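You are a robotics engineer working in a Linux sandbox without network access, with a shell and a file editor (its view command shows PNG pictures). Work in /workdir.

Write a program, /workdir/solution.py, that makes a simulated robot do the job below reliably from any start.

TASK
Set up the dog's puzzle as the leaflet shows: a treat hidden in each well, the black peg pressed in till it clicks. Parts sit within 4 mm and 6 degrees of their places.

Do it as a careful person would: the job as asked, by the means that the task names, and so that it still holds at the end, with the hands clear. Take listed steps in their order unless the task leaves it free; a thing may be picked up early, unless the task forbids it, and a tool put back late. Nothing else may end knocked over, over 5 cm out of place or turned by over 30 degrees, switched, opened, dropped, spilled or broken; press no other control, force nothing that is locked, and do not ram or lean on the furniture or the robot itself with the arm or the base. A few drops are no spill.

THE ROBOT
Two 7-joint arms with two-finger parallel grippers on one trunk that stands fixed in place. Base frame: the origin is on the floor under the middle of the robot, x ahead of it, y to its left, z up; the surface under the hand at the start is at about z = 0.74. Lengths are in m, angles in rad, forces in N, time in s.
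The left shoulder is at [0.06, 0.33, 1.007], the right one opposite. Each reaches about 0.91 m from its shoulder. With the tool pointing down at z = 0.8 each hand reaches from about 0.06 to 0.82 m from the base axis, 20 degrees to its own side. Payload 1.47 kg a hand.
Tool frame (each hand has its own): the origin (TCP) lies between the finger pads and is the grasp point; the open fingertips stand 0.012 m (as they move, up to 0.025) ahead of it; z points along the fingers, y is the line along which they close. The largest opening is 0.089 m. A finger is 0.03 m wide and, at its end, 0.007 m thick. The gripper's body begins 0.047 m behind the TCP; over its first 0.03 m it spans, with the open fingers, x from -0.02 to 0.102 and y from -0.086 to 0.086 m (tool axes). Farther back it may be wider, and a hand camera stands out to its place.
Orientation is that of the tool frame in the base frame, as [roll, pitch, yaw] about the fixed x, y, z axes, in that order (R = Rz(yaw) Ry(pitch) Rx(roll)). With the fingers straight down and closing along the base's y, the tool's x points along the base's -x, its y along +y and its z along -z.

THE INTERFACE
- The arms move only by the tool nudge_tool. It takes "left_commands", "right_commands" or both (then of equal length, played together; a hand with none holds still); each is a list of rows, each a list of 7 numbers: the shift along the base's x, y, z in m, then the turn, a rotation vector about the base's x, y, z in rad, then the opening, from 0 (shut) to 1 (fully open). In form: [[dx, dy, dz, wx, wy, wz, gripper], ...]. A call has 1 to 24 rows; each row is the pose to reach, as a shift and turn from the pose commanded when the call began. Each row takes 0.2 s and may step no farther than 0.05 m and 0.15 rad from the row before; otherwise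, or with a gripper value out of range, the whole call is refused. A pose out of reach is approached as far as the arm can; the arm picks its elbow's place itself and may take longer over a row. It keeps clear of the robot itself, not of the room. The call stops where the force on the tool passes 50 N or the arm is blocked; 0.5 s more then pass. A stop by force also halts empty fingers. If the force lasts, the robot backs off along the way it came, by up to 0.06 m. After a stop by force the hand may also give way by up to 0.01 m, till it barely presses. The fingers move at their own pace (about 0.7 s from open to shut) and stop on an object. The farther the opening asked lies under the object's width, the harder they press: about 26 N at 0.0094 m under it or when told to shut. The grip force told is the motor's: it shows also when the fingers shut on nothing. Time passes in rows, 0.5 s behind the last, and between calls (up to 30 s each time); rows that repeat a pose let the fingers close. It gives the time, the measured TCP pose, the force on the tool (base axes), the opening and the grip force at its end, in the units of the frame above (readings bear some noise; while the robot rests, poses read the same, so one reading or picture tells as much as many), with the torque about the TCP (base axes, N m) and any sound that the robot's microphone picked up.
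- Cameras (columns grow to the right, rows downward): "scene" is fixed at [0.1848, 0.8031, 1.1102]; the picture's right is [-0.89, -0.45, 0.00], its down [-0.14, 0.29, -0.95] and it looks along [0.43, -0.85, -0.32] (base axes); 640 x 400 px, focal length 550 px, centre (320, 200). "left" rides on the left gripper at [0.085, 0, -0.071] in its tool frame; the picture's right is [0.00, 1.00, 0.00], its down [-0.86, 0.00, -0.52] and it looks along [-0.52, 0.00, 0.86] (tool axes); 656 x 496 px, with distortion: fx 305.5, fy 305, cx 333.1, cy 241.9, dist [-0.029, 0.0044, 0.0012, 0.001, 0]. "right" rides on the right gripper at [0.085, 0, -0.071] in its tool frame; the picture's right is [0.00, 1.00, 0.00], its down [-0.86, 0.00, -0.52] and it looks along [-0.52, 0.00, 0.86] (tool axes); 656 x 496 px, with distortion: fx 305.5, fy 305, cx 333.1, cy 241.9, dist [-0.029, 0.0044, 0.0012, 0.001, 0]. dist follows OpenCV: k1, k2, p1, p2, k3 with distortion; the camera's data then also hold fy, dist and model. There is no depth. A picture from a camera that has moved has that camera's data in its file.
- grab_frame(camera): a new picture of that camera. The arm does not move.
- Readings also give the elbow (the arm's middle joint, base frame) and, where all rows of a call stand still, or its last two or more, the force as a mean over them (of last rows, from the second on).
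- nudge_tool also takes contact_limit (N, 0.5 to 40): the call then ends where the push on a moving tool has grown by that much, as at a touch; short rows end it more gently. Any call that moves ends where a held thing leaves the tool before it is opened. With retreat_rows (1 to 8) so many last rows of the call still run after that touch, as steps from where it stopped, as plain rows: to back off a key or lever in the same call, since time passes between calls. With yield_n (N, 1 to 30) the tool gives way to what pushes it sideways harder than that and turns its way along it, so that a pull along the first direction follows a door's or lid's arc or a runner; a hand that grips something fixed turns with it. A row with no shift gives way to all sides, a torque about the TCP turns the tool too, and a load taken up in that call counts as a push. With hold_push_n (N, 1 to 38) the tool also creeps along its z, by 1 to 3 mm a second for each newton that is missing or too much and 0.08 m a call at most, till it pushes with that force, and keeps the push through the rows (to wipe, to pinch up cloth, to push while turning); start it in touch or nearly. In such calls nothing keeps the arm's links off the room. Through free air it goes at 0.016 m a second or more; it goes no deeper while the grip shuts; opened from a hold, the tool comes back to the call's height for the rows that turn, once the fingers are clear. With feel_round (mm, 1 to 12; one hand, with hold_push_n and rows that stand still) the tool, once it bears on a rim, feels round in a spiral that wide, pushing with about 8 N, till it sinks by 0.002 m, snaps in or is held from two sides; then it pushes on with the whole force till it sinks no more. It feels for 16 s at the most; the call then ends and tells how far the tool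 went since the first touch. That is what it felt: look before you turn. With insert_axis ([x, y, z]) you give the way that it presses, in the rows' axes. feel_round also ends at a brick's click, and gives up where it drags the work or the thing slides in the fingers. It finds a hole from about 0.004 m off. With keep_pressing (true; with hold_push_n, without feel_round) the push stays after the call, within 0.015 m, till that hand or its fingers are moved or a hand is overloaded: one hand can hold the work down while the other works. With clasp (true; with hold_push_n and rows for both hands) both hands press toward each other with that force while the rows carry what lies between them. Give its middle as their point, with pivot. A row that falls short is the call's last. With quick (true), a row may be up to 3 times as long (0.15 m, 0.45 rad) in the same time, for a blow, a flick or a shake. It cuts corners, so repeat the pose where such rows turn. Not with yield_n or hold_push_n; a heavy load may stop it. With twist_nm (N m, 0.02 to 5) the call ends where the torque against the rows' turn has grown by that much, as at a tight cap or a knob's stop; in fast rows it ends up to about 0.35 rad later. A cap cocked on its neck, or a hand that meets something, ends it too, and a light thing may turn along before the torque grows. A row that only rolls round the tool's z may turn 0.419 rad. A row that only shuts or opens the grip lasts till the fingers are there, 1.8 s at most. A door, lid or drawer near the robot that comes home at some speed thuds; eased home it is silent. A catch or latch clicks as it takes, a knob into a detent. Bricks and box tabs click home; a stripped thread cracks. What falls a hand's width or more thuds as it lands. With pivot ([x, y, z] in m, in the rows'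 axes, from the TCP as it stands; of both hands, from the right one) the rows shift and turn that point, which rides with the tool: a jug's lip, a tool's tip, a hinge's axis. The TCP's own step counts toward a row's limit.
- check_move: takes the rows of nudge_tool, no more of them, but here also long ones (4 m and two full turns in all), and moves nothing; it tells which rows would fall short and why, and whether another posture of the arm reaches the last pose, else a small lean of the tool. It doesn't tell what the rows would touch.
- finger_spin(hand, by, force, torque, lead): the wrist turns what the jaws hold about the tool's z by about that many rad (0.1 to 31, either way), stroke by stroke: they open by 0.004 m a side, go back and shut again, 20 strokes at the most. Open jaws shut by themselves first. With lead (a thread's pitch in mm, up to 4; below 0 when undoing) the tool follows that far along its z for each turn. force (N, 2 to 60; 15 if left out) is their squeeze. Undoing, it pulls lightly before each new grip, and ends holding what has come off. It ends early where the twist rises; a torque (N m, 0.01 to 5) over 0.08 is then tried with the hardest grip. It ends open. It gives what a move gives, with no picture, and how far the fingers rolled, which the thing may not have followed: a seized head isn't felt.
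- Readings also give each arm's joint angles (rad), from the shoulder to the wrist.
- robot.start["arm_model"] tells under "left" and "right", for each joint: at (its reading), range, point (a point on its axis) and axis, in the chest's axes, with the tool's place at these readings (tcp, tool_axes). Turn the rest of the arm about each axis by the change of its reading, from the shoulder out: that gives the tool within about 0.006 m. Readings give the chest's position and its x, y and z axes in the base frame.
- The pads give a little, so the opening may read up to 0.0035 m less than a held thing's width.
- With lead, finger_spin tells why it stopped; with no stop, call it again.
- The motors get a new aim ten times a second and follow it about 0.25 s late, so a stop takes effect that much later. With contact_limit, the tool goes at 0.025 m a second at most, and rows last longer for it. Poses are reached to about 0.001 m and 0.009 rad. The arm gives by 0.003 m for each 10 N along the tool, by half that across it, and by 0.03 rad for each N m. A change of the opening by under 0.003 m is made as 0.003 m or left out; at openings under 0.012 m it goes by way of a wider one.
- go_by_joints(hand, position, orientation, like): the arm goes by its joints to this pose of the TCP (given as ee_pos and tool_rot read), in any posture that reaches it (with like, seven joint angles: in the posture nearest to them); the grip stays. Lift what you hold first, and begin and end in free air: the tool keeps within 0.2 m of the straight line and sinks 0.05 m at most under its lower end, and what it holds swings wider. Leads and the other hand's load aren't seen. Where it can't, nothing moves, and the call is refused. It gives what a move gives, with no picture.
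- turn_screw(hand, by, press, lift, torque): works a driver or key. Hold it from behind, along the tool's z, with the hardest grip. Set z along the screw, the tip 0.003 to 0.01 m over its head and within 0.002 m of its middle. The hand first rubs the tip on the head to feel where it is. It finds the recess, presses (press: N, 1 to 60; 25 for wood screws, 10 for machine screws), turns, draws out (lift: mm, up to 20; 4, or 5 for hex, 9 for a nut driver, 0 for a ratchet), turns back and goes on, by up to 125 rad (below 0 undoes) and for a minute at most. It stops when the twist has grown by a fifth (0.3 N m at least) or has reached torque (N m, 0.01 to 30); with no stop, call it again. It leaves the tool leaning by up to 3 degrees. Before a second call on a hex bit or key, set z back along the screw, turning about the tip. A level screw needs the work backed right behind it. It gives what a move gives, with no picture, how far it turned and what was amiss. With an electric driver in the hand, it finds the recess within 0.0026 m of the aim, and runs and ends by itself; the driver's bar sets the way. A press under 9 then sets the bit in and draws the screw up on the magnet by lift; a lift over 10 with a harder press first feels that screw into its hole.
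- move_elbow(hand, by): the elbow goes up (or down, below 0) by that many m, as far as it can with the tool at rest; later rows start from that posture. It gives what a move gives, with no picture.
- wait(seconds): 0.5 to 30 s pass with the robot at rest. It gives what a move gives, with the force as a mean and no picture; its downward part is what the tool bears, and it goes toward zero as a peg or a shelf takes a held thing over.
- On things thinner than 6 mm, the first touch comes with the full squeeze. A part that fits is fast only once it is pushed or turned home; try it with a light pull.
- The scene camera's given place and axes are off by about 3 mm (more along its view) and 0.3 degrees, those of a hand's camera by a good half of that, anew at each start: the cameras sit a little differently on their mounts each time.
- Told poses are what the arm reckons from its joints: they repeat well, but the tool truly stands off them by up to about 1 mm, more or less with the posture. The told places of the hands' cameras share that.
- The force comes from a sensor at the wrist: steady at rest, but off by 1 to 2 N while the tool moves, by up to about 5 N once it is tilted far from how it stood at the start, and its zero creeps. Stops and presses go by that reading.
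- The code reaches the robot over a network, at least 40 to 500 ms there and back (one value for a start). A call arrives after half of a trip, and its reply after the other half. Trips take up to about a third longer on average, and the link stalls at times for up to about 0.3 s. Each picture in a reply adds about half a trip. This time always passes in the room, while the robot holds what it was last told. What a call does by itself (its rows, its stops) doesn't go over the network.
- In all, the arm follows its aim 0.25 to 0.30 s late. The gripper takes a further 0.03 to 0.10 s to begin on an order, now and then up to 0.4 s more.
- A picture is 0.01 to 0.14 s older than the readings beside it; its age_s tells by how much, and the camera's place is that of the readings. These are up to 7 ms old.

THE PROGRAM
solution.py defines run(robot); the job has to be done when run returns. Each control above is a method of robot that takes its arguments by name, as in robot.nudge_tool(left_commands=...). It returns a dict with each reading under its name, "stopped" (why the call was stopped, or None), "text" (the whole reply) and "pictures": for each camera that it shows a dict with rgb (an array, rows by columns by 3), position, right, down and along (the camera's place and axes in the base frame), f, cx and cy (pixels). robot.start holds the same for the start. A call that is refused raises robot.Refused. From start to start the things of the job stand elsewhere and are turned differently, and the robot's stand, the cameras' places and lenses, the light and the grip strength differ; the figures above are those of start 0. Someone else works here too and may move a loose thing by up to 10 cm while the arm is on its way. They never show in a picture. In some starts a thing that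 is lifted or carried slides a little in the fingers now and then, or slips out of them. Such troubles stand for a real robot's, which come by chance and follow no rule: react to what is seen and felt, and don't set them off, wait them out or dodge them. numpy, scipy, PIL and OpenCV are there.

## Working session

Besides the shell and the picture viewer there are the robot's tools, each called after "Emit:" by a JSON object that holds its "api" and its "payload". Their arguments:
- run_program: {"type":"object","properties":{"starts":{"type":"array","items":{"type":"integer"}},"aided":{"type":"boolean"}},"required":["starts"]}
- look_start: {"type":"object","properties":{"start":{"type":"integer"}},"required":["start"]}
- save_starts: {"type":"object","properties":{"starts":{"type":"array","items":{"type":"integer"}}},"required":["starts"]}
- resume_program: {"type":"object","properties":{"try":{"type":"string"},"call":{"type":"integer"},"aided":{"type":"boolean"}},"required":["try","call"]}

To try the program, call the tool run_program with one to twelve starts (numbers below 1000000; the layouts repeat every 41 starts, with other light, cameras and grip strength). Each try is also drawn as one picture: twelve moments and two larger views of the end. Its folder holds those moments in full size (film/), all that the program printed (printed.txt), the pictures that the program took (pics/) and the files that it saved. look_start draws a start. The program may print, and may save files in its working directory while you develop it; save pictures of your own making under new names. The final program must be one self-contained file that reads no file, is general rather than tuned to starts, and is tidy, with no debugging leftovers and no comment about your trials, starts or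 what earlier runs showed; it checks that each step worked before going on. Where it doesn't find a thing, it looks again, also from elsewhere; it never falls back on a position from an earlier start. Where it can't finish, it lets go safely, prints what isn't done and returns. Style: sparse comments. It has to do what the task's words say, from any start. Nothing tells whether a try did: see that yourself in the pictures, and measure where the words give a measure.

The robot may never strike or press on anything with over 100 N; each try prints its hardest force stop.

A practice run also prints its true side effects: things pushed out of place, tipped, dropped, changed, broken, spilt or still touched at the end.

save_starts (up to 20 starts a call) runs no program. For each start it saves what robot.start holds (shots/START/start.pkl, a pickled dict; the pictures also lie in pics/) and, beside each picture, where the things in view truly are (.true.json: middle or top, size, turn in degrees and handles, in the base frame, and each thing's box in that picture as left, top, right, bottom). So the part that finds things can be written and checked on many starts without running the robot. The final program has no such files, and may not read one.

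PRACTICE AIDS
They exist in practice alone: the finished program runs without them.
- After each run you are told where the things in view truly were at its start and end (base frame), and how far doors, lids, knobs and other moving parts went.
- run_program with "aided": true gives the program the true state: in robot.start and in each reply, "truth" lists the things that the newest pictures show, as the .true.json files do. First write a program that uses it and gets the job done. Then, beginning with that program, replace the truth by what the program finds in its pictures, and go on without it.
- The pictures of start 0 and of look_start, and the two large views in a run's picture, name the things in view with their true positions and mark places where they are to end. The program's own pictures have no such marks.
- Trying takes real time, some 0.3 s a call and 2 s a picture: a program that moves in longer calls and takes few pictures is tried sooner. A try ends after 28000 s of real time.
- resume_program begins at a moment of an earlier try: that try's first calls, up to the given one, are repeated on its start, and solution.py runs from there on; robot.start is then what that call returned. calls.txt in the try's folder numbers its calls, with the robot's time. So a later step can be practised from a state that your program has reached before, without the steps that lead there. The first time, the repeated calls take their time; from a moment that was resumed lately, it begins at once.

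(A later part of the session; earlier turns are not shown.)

Emit:
{"api": "run_program", "payload": {"starts": [0], "aided": true}}

```text
start 0: the program ran to its end; ended at 50 s after 37 calls; force stops 0; side effects: none; picture: runs/003_start0/film.png
truly, at the start (base frame, m): puzzle board middle [0.549, -0.071, 0.763], turned 94.0 degrees; dog treat middle [0.597, 0.268, 0.752], turned -93.0 degrees; dog treat middle [0.606, 0.224, 0.752], turned -86.0 degrees; dog treat middle [0.615, 0.18, 0.752], turned -79.0 degrees; dog treat middle [0.642, 0.278, 0.752], turned -72.0 degrees; dog treat middle [0.651, 0.234, 0.752], turned -65.0 degrees; dog treat middle [0.66, 0.189, 0.752], turned -58.0 degrees; blue lid middle [0.527, 0.372, 0.759], turned 87.0 degrees; red lid middle [0.87, 0.225, 0.759], turned 50.0 degrees; yellow lid middle [0.447, 0.288, 0.759], turned -166.0 degrees; orange slider middle [0.604, -0.293, 0.757], turned -94.0 degrees; purple slider middle [0.747, -0.179, 0.757], turned 176.0 degrees; green slider middle [0.42, -0.401, 0.757], turned 81.0 degrees; locking peg middle [0.56, -0.482, 0.75], turned -106.0 degrees; treat dish middle [0.628, 0.229, 0.746], turned -78.0 degrees; peg block middle [0.707, -0.323, 0.749], turned -90.0 degrees
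truly, at the end (base frame, m): puzzle board middle [0.549, -0.071, 0.763], turned 94.0 degrees; dog treat middle [0.597, 0.268, 0.752], turned -93.0 degrees; dog treat middle [0.606, 0.224, 0.752], turned -86.0 degrees; dog treat middle [0.615, 0.18, 0.752], turned -79.0 degrees; dog treat middle [0.642, 0.278, 0.752], turned -72.0 degrees; dog treat middle [0.651, 0.234, 0.752], turned -65.0 degrees; dog treat middle [0.66, 0.189, 0.752], turned -58.0 degrees; blue lid middle [0.527, 0.372, 0.759], turned 87.0 degrees; red lid middle [0.87, 0.225, 0.759], turned 50.0 degrees; yellow lid middle [0.447, 0.288, 0.759], turned -166.0 degrees; orange slider middle [0.604, -0.293, 0.757], turned -94.0 degrees; purple slider middle [0.747, -0.179, 0.757], turned 176.0 degrees; green slider middle [0.42, -0.401, 0.757], turned 81.0 degrees; locking peg middle [0.557, -0.483, 0.75], turned -103.0 degrees; treat dish middle [0.628, 0.229, 0.746], turned -78.0 degrees; peg block middle [0.707, -0.323, 0.749], turned -90.0 degrees
98, -0.1458, 0.9494] [-3.141, 0.598, 3.14] F [0.4, -0.2, -0.1] op 0.0888 0.0 None []
right [0.7902 0.06   0.9494] [0.7891, 0.0145, 0.9488] [-3.141, 0.598, 3.14] F [0.4, 0.0, 0.3] op 0.0888 0.1 None []
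time: 13.1
left_ee_pos: [0.3994, 0.4001, 1.0499]
left_tool_rot: [3.141, 0.0, 3.142]
left_force: [-0.2, 0.1, 0.1]
left_torque: [-0.02, -0.02, 0.0]
left_opening: 0.0888
left_grip_force: 0.0
left_joint angles: [0.592, -0.579, -0.609, 2.224, -0.323, 1.419, -3.028]
left_elbow: [-0.0261, 0.424, 1.2759]
right_ee_pos: [0.7891, 0.0145, 0.9488]
right_tool_rot: [-3.141, 0.598, 3.14]
right_force: [0.4, 0.0, 0.3]
right_torque: [-0.02, 0.05, 0.0]
right_opening: 0.0888
right_grip_force: 0.1
right_joint angles: [0.702, 0.965, -0.412, 0.923, 0.052, 0.764, -2.618]
right_elbow: [0.278, -0.1729, 1.1339]
right joints allow a turn about the tool's z of: [5.934, -0.524]
chest position: [-0.0001, -0.0001, 1.007]
chest axes: [[1.0, 0.0001, 0.0], [-0.0001, 1.0, 0.0], [0.0, 0.0, 1.0]]
right [ 0.5363 -0.07    0.8954] [0.5359, -0.1152, 0.8957] [3.138, -0.541, 3.14] F [-0.3, -0.1, 0.0] op 0.0888 0.1 None []
right [ 0.5302 -0.14    0.8271] [0.5291, -0.1859, 0.8272] [3.138, -0.304, 3.14] F [-0.2, 0.0, 0.0] op 0.0888 0.1 None []
right [0.5302 0.     0.8271] [0.5293, -0.0451, 0.8268] [3.14, -0.304, 3.14] F [-0.2, 0.2, 0.0] op 0.0888 0.1 None []
right [ 0.535 -0.07   0.829] [0.5346, -0.1161, 0.8294] [3.138, 0.002, -3.14] F [0.0, 0.2, 0.1] op 0.0888 0.1 None []
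right [ 0.5001 -0.065   0.829 ] [0.5078, -0.1124, 0.8292] [-3.14, 0.005, -1.943] F [-0.6, 0.2, -0.6] op 0.0888 0.0 None []
right [0.5001 0.015  0.829 ] [0.5076, -0.032, 0.8286] [3.136, 0.002, 1.201] F [0.0, 0.4, 0.3] op 0.0888 0.0 None []
right [ 0.685 -0.323  0.799] [0.6925, -0.3701, 0.7986] [3.138, -0.005, 2.77] F [0.1, 0.2, 0.2] op 0.0888 0.0 None []
right [ 0.565 -0.482  0.789] [0.572, -0.5292, 0.7883] [3.138, -0.002, 2.768] F [0.2, 0.4, 0.2] op 0.0888 0.1 None []
right [ 0.5963 -0.482   0.7754] [0.6036, -0.5288, 0.7746] [-2.932, -0.501, 2.714] F [-0.5, -0.1, 0.1] op 0.0888 0.0 None []
right [ 0.425 -0.4    0.789] [0.4321, -0.4474, 0.789] [-3.141, -0.005, 2.763] F [0.0, 0.3, 0.3] op 0.0888 0.0 None []
left [0.455 0.288 0.799] [0.4547, 0.2873, 0.7986] [3.141, 0.0, 3.14] F [-0.2, 0.1, 0.1] op 0.0888 0.1 None []
left [0.625 0.23  0.799] [0.625, 0.2295, 0.7994] [3.141, -0.002, 3.142] F [-0.3, 0.1, 0.1] op 0.0888 0.1 None []
left [0.4459 0.288  0.7777] [0.4455, 0.2878, 0.7777] [-3.139, 0.398, 3.14] F [0.3, 0.3, 0.4] op 0.0888 0.0 None []
```

```bash
cd /workdir; ls runs/003_start0 runs/003_start0/pics; head -8 runs/003_start0/printed.txt; cat runs/003_start0/calls.txt | head -50
```

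```text
runs/003_start0:
calls.txt
film
film.png
pics
printed.txt
solution.py

runs/003_start0/pics:
000_left.json
000_left.png
000_right.json
000_right.png
000_scene.json
000_scene.png
003_right.json
003_right.png
006_right.json
006_right.png
008_right.json
008_right.png
010_right.json
010_right.png
013_right.json
013_right.png
015_right.json
015_right.png
018_right.json
018_right.png
020_right.json
020_right.png
022_right.json
022_right.png
025_right.json
025_right.png
028_right.json
028_right.png
030_right.json
030_right.png
033_right.json
033_right.png
035_right.json
035_right.png
037_right.json
037_right.png
040_left.json
040_left.png
042_left.json
042_left.png
044_left.json
044_left.png
left [0.4  0.4  1.05] [0.3992, 0.4003, 1.0499] [-3.14, 0.0, 3.142] F [-0.2, -0.2, 0.2] op 0.0888 0.2 None []
right [ 0.7086 -0.02    1.0784] [0.7084, -0.02, 1.0787] [3.138, 0.499, -3.142] F [0.1, 0.1, 0.5] op 0.0888 0.0 None []
right [ 0.7902 -0.1     1.0394] [0.7903, -0.1006, 1.0394] [3.14, 0.598, 3.141] F [0.3, 0.0, 0.0] op 0.0888 0.0 None []
right [0.7902 0.06   1.0394] [0.7894, 0.0148, 1.0388] [-3.142, 0.601, 3.14] F [0.2, 0.0, 0.1] op 0.0888 0.1 None []
right [ 0.7902 -0.1     0.9494] [0.7898, -0.1458, 0.9494] [-3.141, 0.598, 3.14] F [0.4, -0.2, -0.1] op 0.0888 0.0 None []
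right [0.7902 0.06   0.9494] [0.7891, 0.0145, 0.9488] [-3.141, 0.598, 3.14] F [0.4, 0.0, 0.3] op 0.0888 0.1 None []
time: 13.1
left_ee_pos: [0.3994, 0.4001, 1.0499]
1 2.1 s nudge_tool
2 4.6 s nudge_tool
3 4.8 s grab_frame
4 6.5 s nudge_tool
5 6.7 s grab_frame
6 8.4 s nudge_tool
7 8.6 s grab_frame
8 10.8 s nudge_tool
9 11.0 s grab_frame
10 13.1 s nudge_tool
11 13.2 s grab_frame
12 16.1 s nudge_tool
13 16.3 s grab_frame
14 18.1 s nudge_tool
15 18.4 s grab_frame
16 20.2 s nudge_tool
17 20.4 s grab_frame
18 22.1 s nudge_tool
19 22.3 s grab_frame
20 25.2 s nudge_tool
21 25.4 s grab_frame
22 31.0 s nudge_tool
23 31.2 s grab_frame
24 34.7 s nudge_tool
25 34.9 s grab_frame
26 37.0 s nudge_tool
27 37.1 s grab_frame
28 39.1 s nudge_tool
29 39.3 s grab_frame
30 41.6 s nudge_tool
31 41.9 s grab_frame
32 44.6 s nudge_tool
33 44.8 s grab_frame
34 46.7 s nudge_tool
35 46.9 s grab_frame
36 49.1 s nudge_tool
37 49.4 s grab_frame
```

View /workdir/runs/003_start0/film.png

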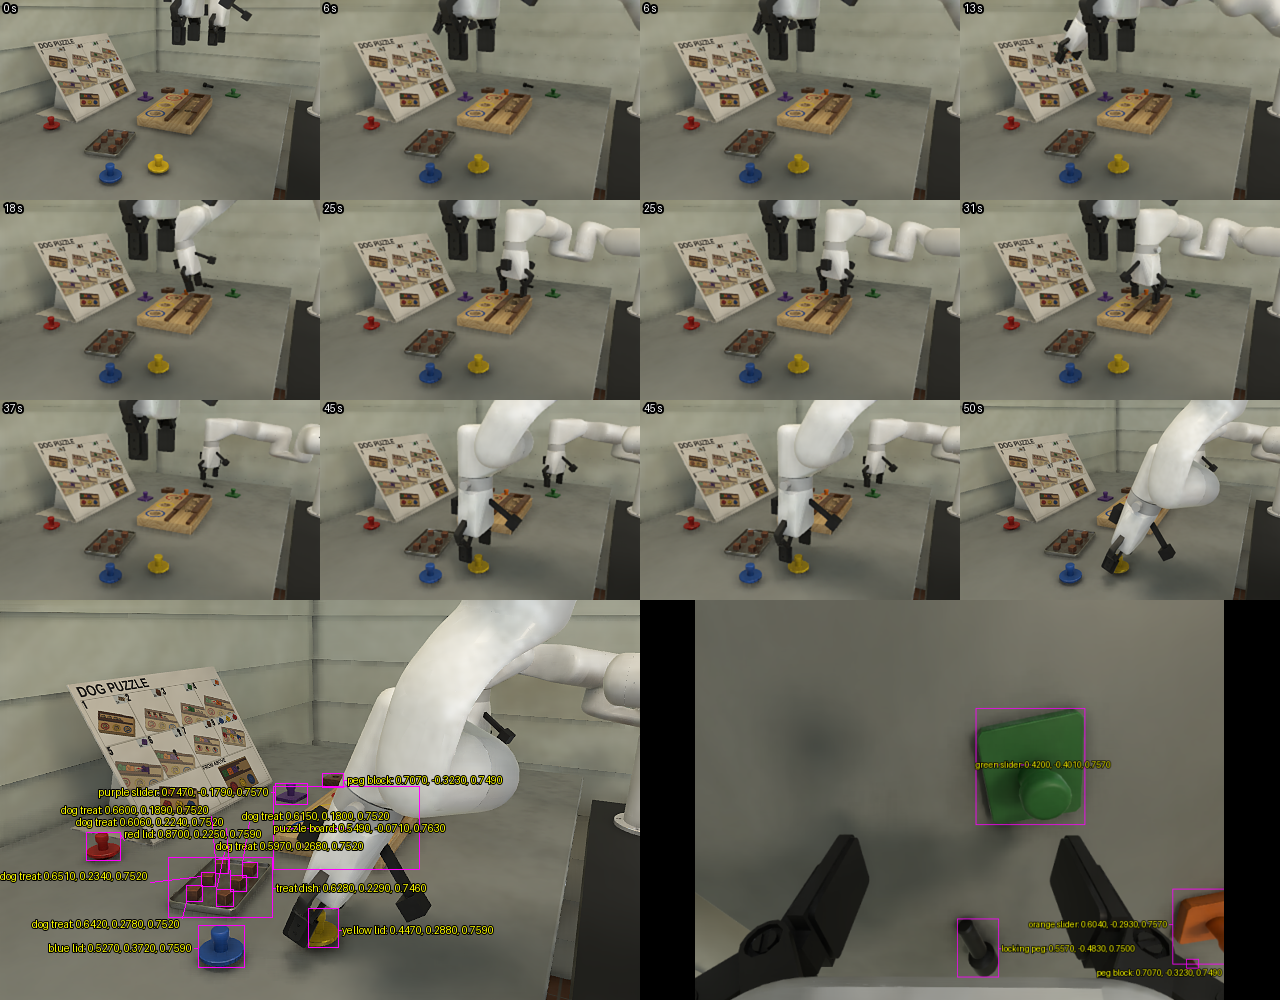

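```bash
cd /workdir; python3 - <<'E'
import cv2,numpy as np
P='runs/003_start0/pics/'
def L(n,s=1,rot=True):
    im=cv2.imread(P+n+'.png')
    if rot: im=im[::-1,::-1]
    return cv2.resize(im,None,fx=s,fy=s,interpolation=cv2.INTER_CUBIC)
cv2.imwrite('view/a.png',np.vstack([np.hstack([L('003_right',1.5),L('006_right',1.5)]),np.hstack([L('008_right',1.5),L('010_right',1.5)])]))
cv2.imwrite('view/b.png',np.vstack([np.hstack([L('015_right',1.5),L('018_right',1.5)]),np.hstack([L('020_right',1.5),L('022_right',1.5)])]))
cv2.imwrite('view/c.png',np.vstack([np.hstack([L('025_right'),L('028_right'),L('030_right')]),np.hstack([L('033_right'),L('035_right'),L('037_right')]),np.hstack([L('040_left'),L('042_left'),L('044_left')])]))
E
```

```text
(no output)
```

View /workdir/view/a.png

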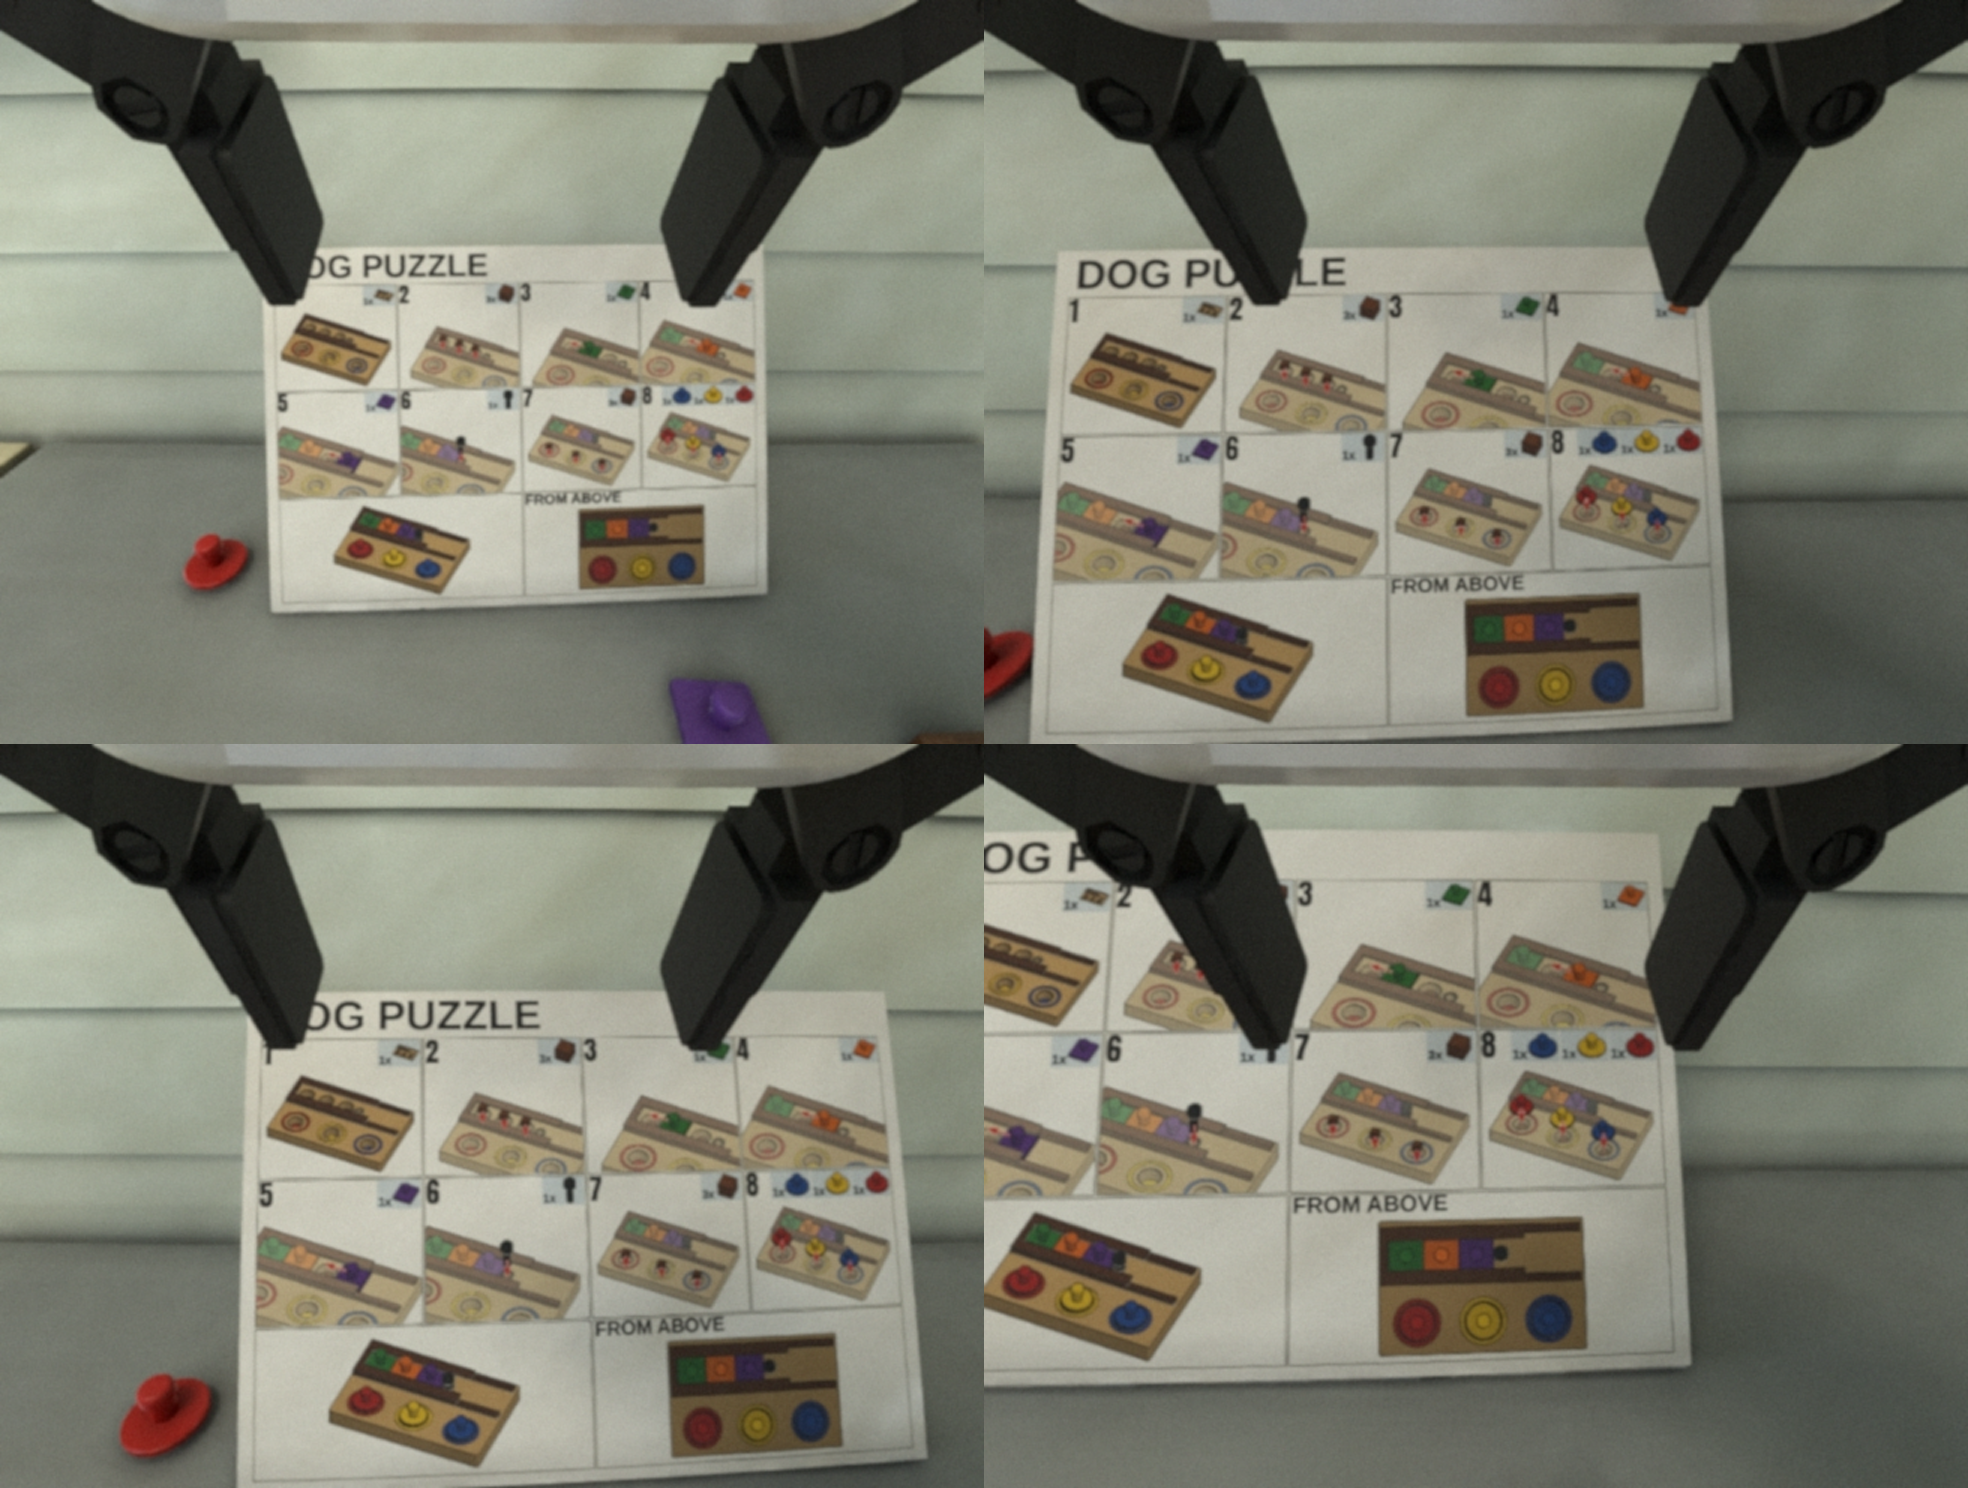

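View /workdir/view/b.png

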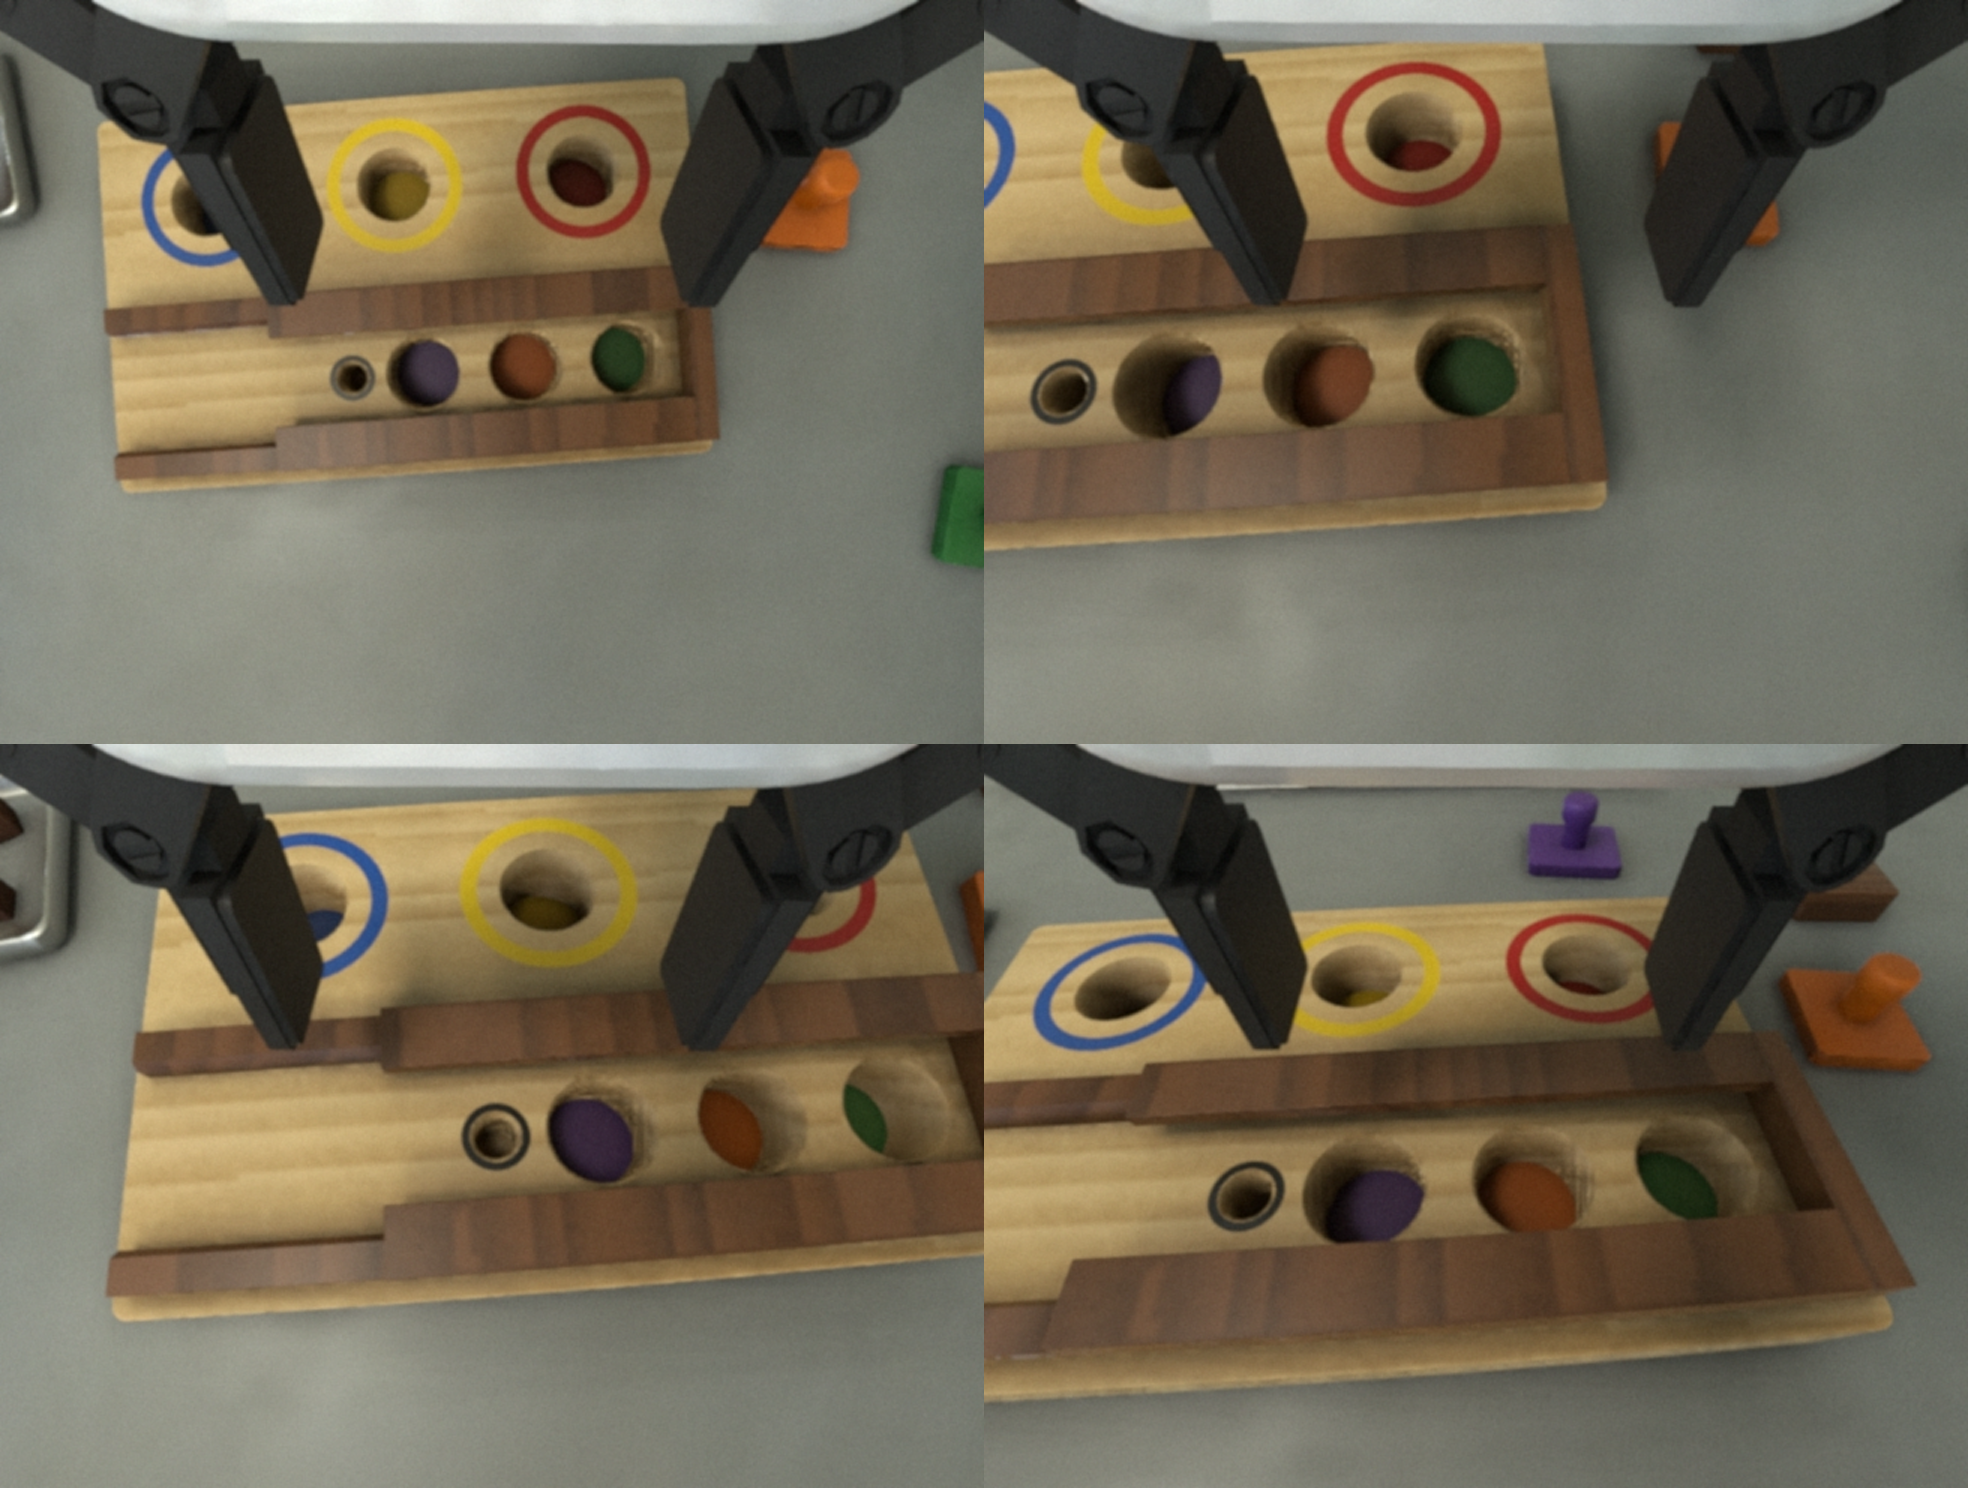

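View /workdir/view/c.png

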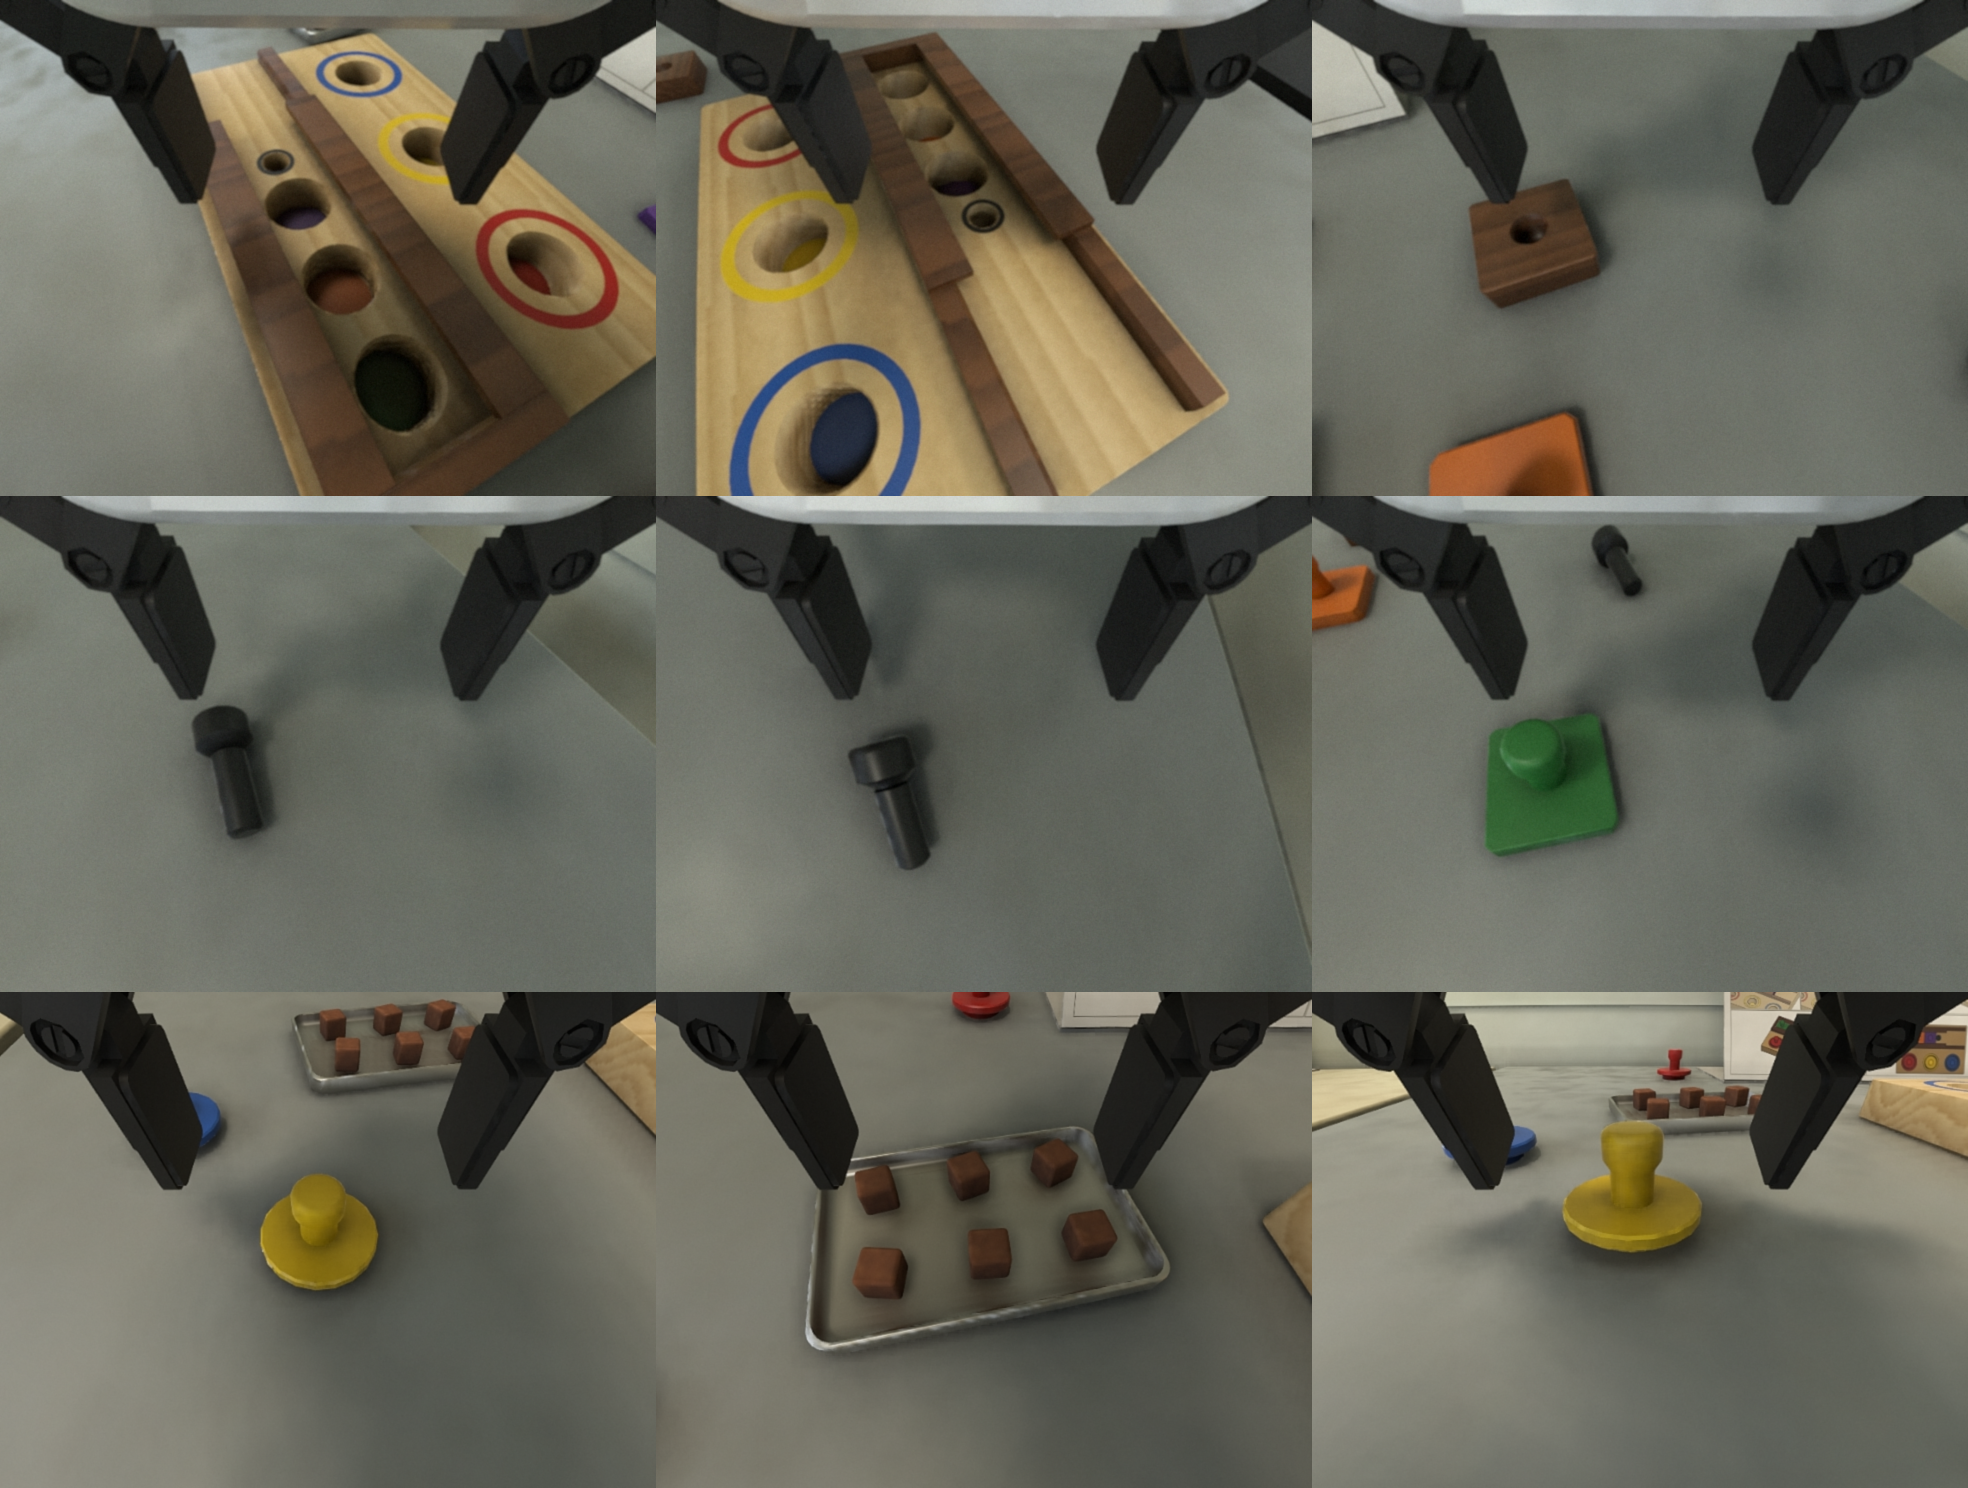

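```bash
cd /workdir; cat > tools/cam.py <<'E'
import numpy as np, cv2, json
def load(path):
    d=json.load(open(path+'.json')); d['rgb']=cv2.imread(path+'.png')[:,:,::-1].copy()
    for k in ('position','right','down','along'): d[k]=np.array(d[k])
    return d
def proj(p,P):
    P=np.asarray(P,float)
    Q=(P-p['position'])@np.array([p['right'],p['down'],p['along']]).T
    x,y=Q[...,0]/Q[...,2],Q[...,1]/Q[...,2]
    k1,k2,p1,p2,k3=p.get('dist',[0]*5)
    r=x*x+y*y; g=1+r*(k1+r*(k2+r*k3))
    return np.stack([(x*g+2*p1*x*y+p2*(r+2*x*x))*p['f']+p['cx'],(y*g+p1*(r+2*y*y)+2*p2*x*y)*p.get('fy',p['f'])+p['cy']],-1)
def ray(p,uv):
    K=np.array([[p['f'],0,p['cx']],[0,p.get('fy',p['f']),p['cy']],[0,0,1]])
    n=cv2.undistortPoints(np.asarray(uv,float).reshape(-1,1,2),K,np.array(p.get('dist',[0]*5),float)).reshape(-1,2)
    return n[:,:1]*p['right']+n[:,1:]*p['down']+p['along']
def tri(obs):
    A=np.zeros((3,3));b=np.zeros(3)
    for p,uv in obs:
        d=ray(p,[uv])[0];d/=np.linalg.norm(d);M=np.eye(3)-np.outer(d,d);A+=M;b+=M@p['position']
    X=np.linalg.solve(A,b)
    return X,[np.round(proj(p,X)-uv,1) for p,uv in obs]
def rect(p,c,yaw,z,hx,hy,res,grid=0.01):
    xs=np.arange(-hx,hx,res); ys=np.arange(hy,-hy,-res)
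    X,Y=np.meshgrid(xs,ys); cs,sn=np.cos(yaw),np.sin(yaw)
    P=np.stack([c[0]+cs*X-sn*Y,c[1]+sn*X+cs*Y,0*X+z],-1)
    uv=proj(p,P).astype(np.float32)
    im=cv2.remap(p['rgb'][:,:,::-1],uv[...,0],uv[...,1],cv2.INTER_CUBIC)
    if grid:
        o=im.copy()
        for k in range(-30,31):
            u=int(round((k*grid+hx)/res)); v=int(round((hy-k*grid)/res))
            col=(255,255,0) if k%5==0 else (255,255,255)
            cv2.line(o,(u,0),(u,5000),col,1); cv2.line(o,(0,v),(5000,v),col,1)
        im=cv2.addWeighted(im,.75,o,.25,0)
    return im
E
python3 - <<'E'
import sys; sys.path.insert(0,'tools')
from cam import *
P='runs/003_start0/pics/'
ps={n:load(P+n+'_right') for n in ['015','018','020','022','025','028']}
c=np.array([0.549,-0.071]);yaw=np.radians(94)
def B(X): 
    d=X[:2]-c; return np.round(np.array([d@[np.cos(yaw),np.sin(yaw)],d@[-np.sin(yaw),np.cos(yaw)],X[2]-0.74])*1000,1)
def ub(x,y,ox,oy,s=1.5): return np.array([655-((x-ox+.5)/s-.5),495-((y-oy+.5)/s-.5)])
def uc(x,y,ox,oy): return np.array([655-(x-ox),495-(y-oy)])
pts={'peg':[('015',ub(352,377,0,0)),('018',ub(1063,391,984,0)),('020',ub(496,1136,0,744)),('022',ub(1246,1195,984,744)),('025',uc(275,162,0,0)),('028',uc(983,216,656,0))],
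'lipA':[('015',ub(276,428,0,0)),('020',ub(384,1206,0,744)),('022',ub(1074,1261,984,744)),('028',uc(1062,234,656,0))],
'lipB':[('015',ub(270,337,0,0)),('020',ub(383,1070,0,744)),('022',ub(1132,1119,984,744)),('028',uc(972,267,656,0))],
'endin':[('018',ub(1562,413,984,0)),('022',ub(1832,1209,984,744))],
'endout':[('015',ub(719,438,0,0)),('018',ub(1607,480,984,0)),('022',ub(1914,1284,984,744))],
}
for k,o in pts.items():
    X,r=tri([(ps[n],uv) for n,uv in o]); print(k,B(X),r)
cv2.imwrite('view/a.png',np.vstack([np.hstack([rect(ps[n],c,yaw,z,.16,.105,.00033) for n in ['015','020']]) for z in (0.770,0.786)]))
E
```

```text
peg [26.3 45.1 29.8] [array([0.9, 0.4]), array([-1. , -0.9]), array([ 2.5, -0.3]), array([ 0. , -1.8]), array([ 1.8, -0.4]), array([4.8, 1.9])]
lipA [61.  67.5 43.5] [array([ 1.8, -0.3]), array([ 2.2, -2.3]), array([ 1.7, -4.3]), array([7.7, 1.3])]
lipB [59.7 24.3 43.2] [array([ 0.3, -0.4]), array([ 0.5, -0.5]), array([ 2. , -2.6]), array([4.7, 0.8])]
endin [-138.5   65.8   43.5] [array([0.3, 0.8]), array([-0.5, -0.8])]
endout [-148.9   86.8   45.1] [array([0.5, 0.5]), array([0. , 0.1]), array([-1.5, -0.9])]
```

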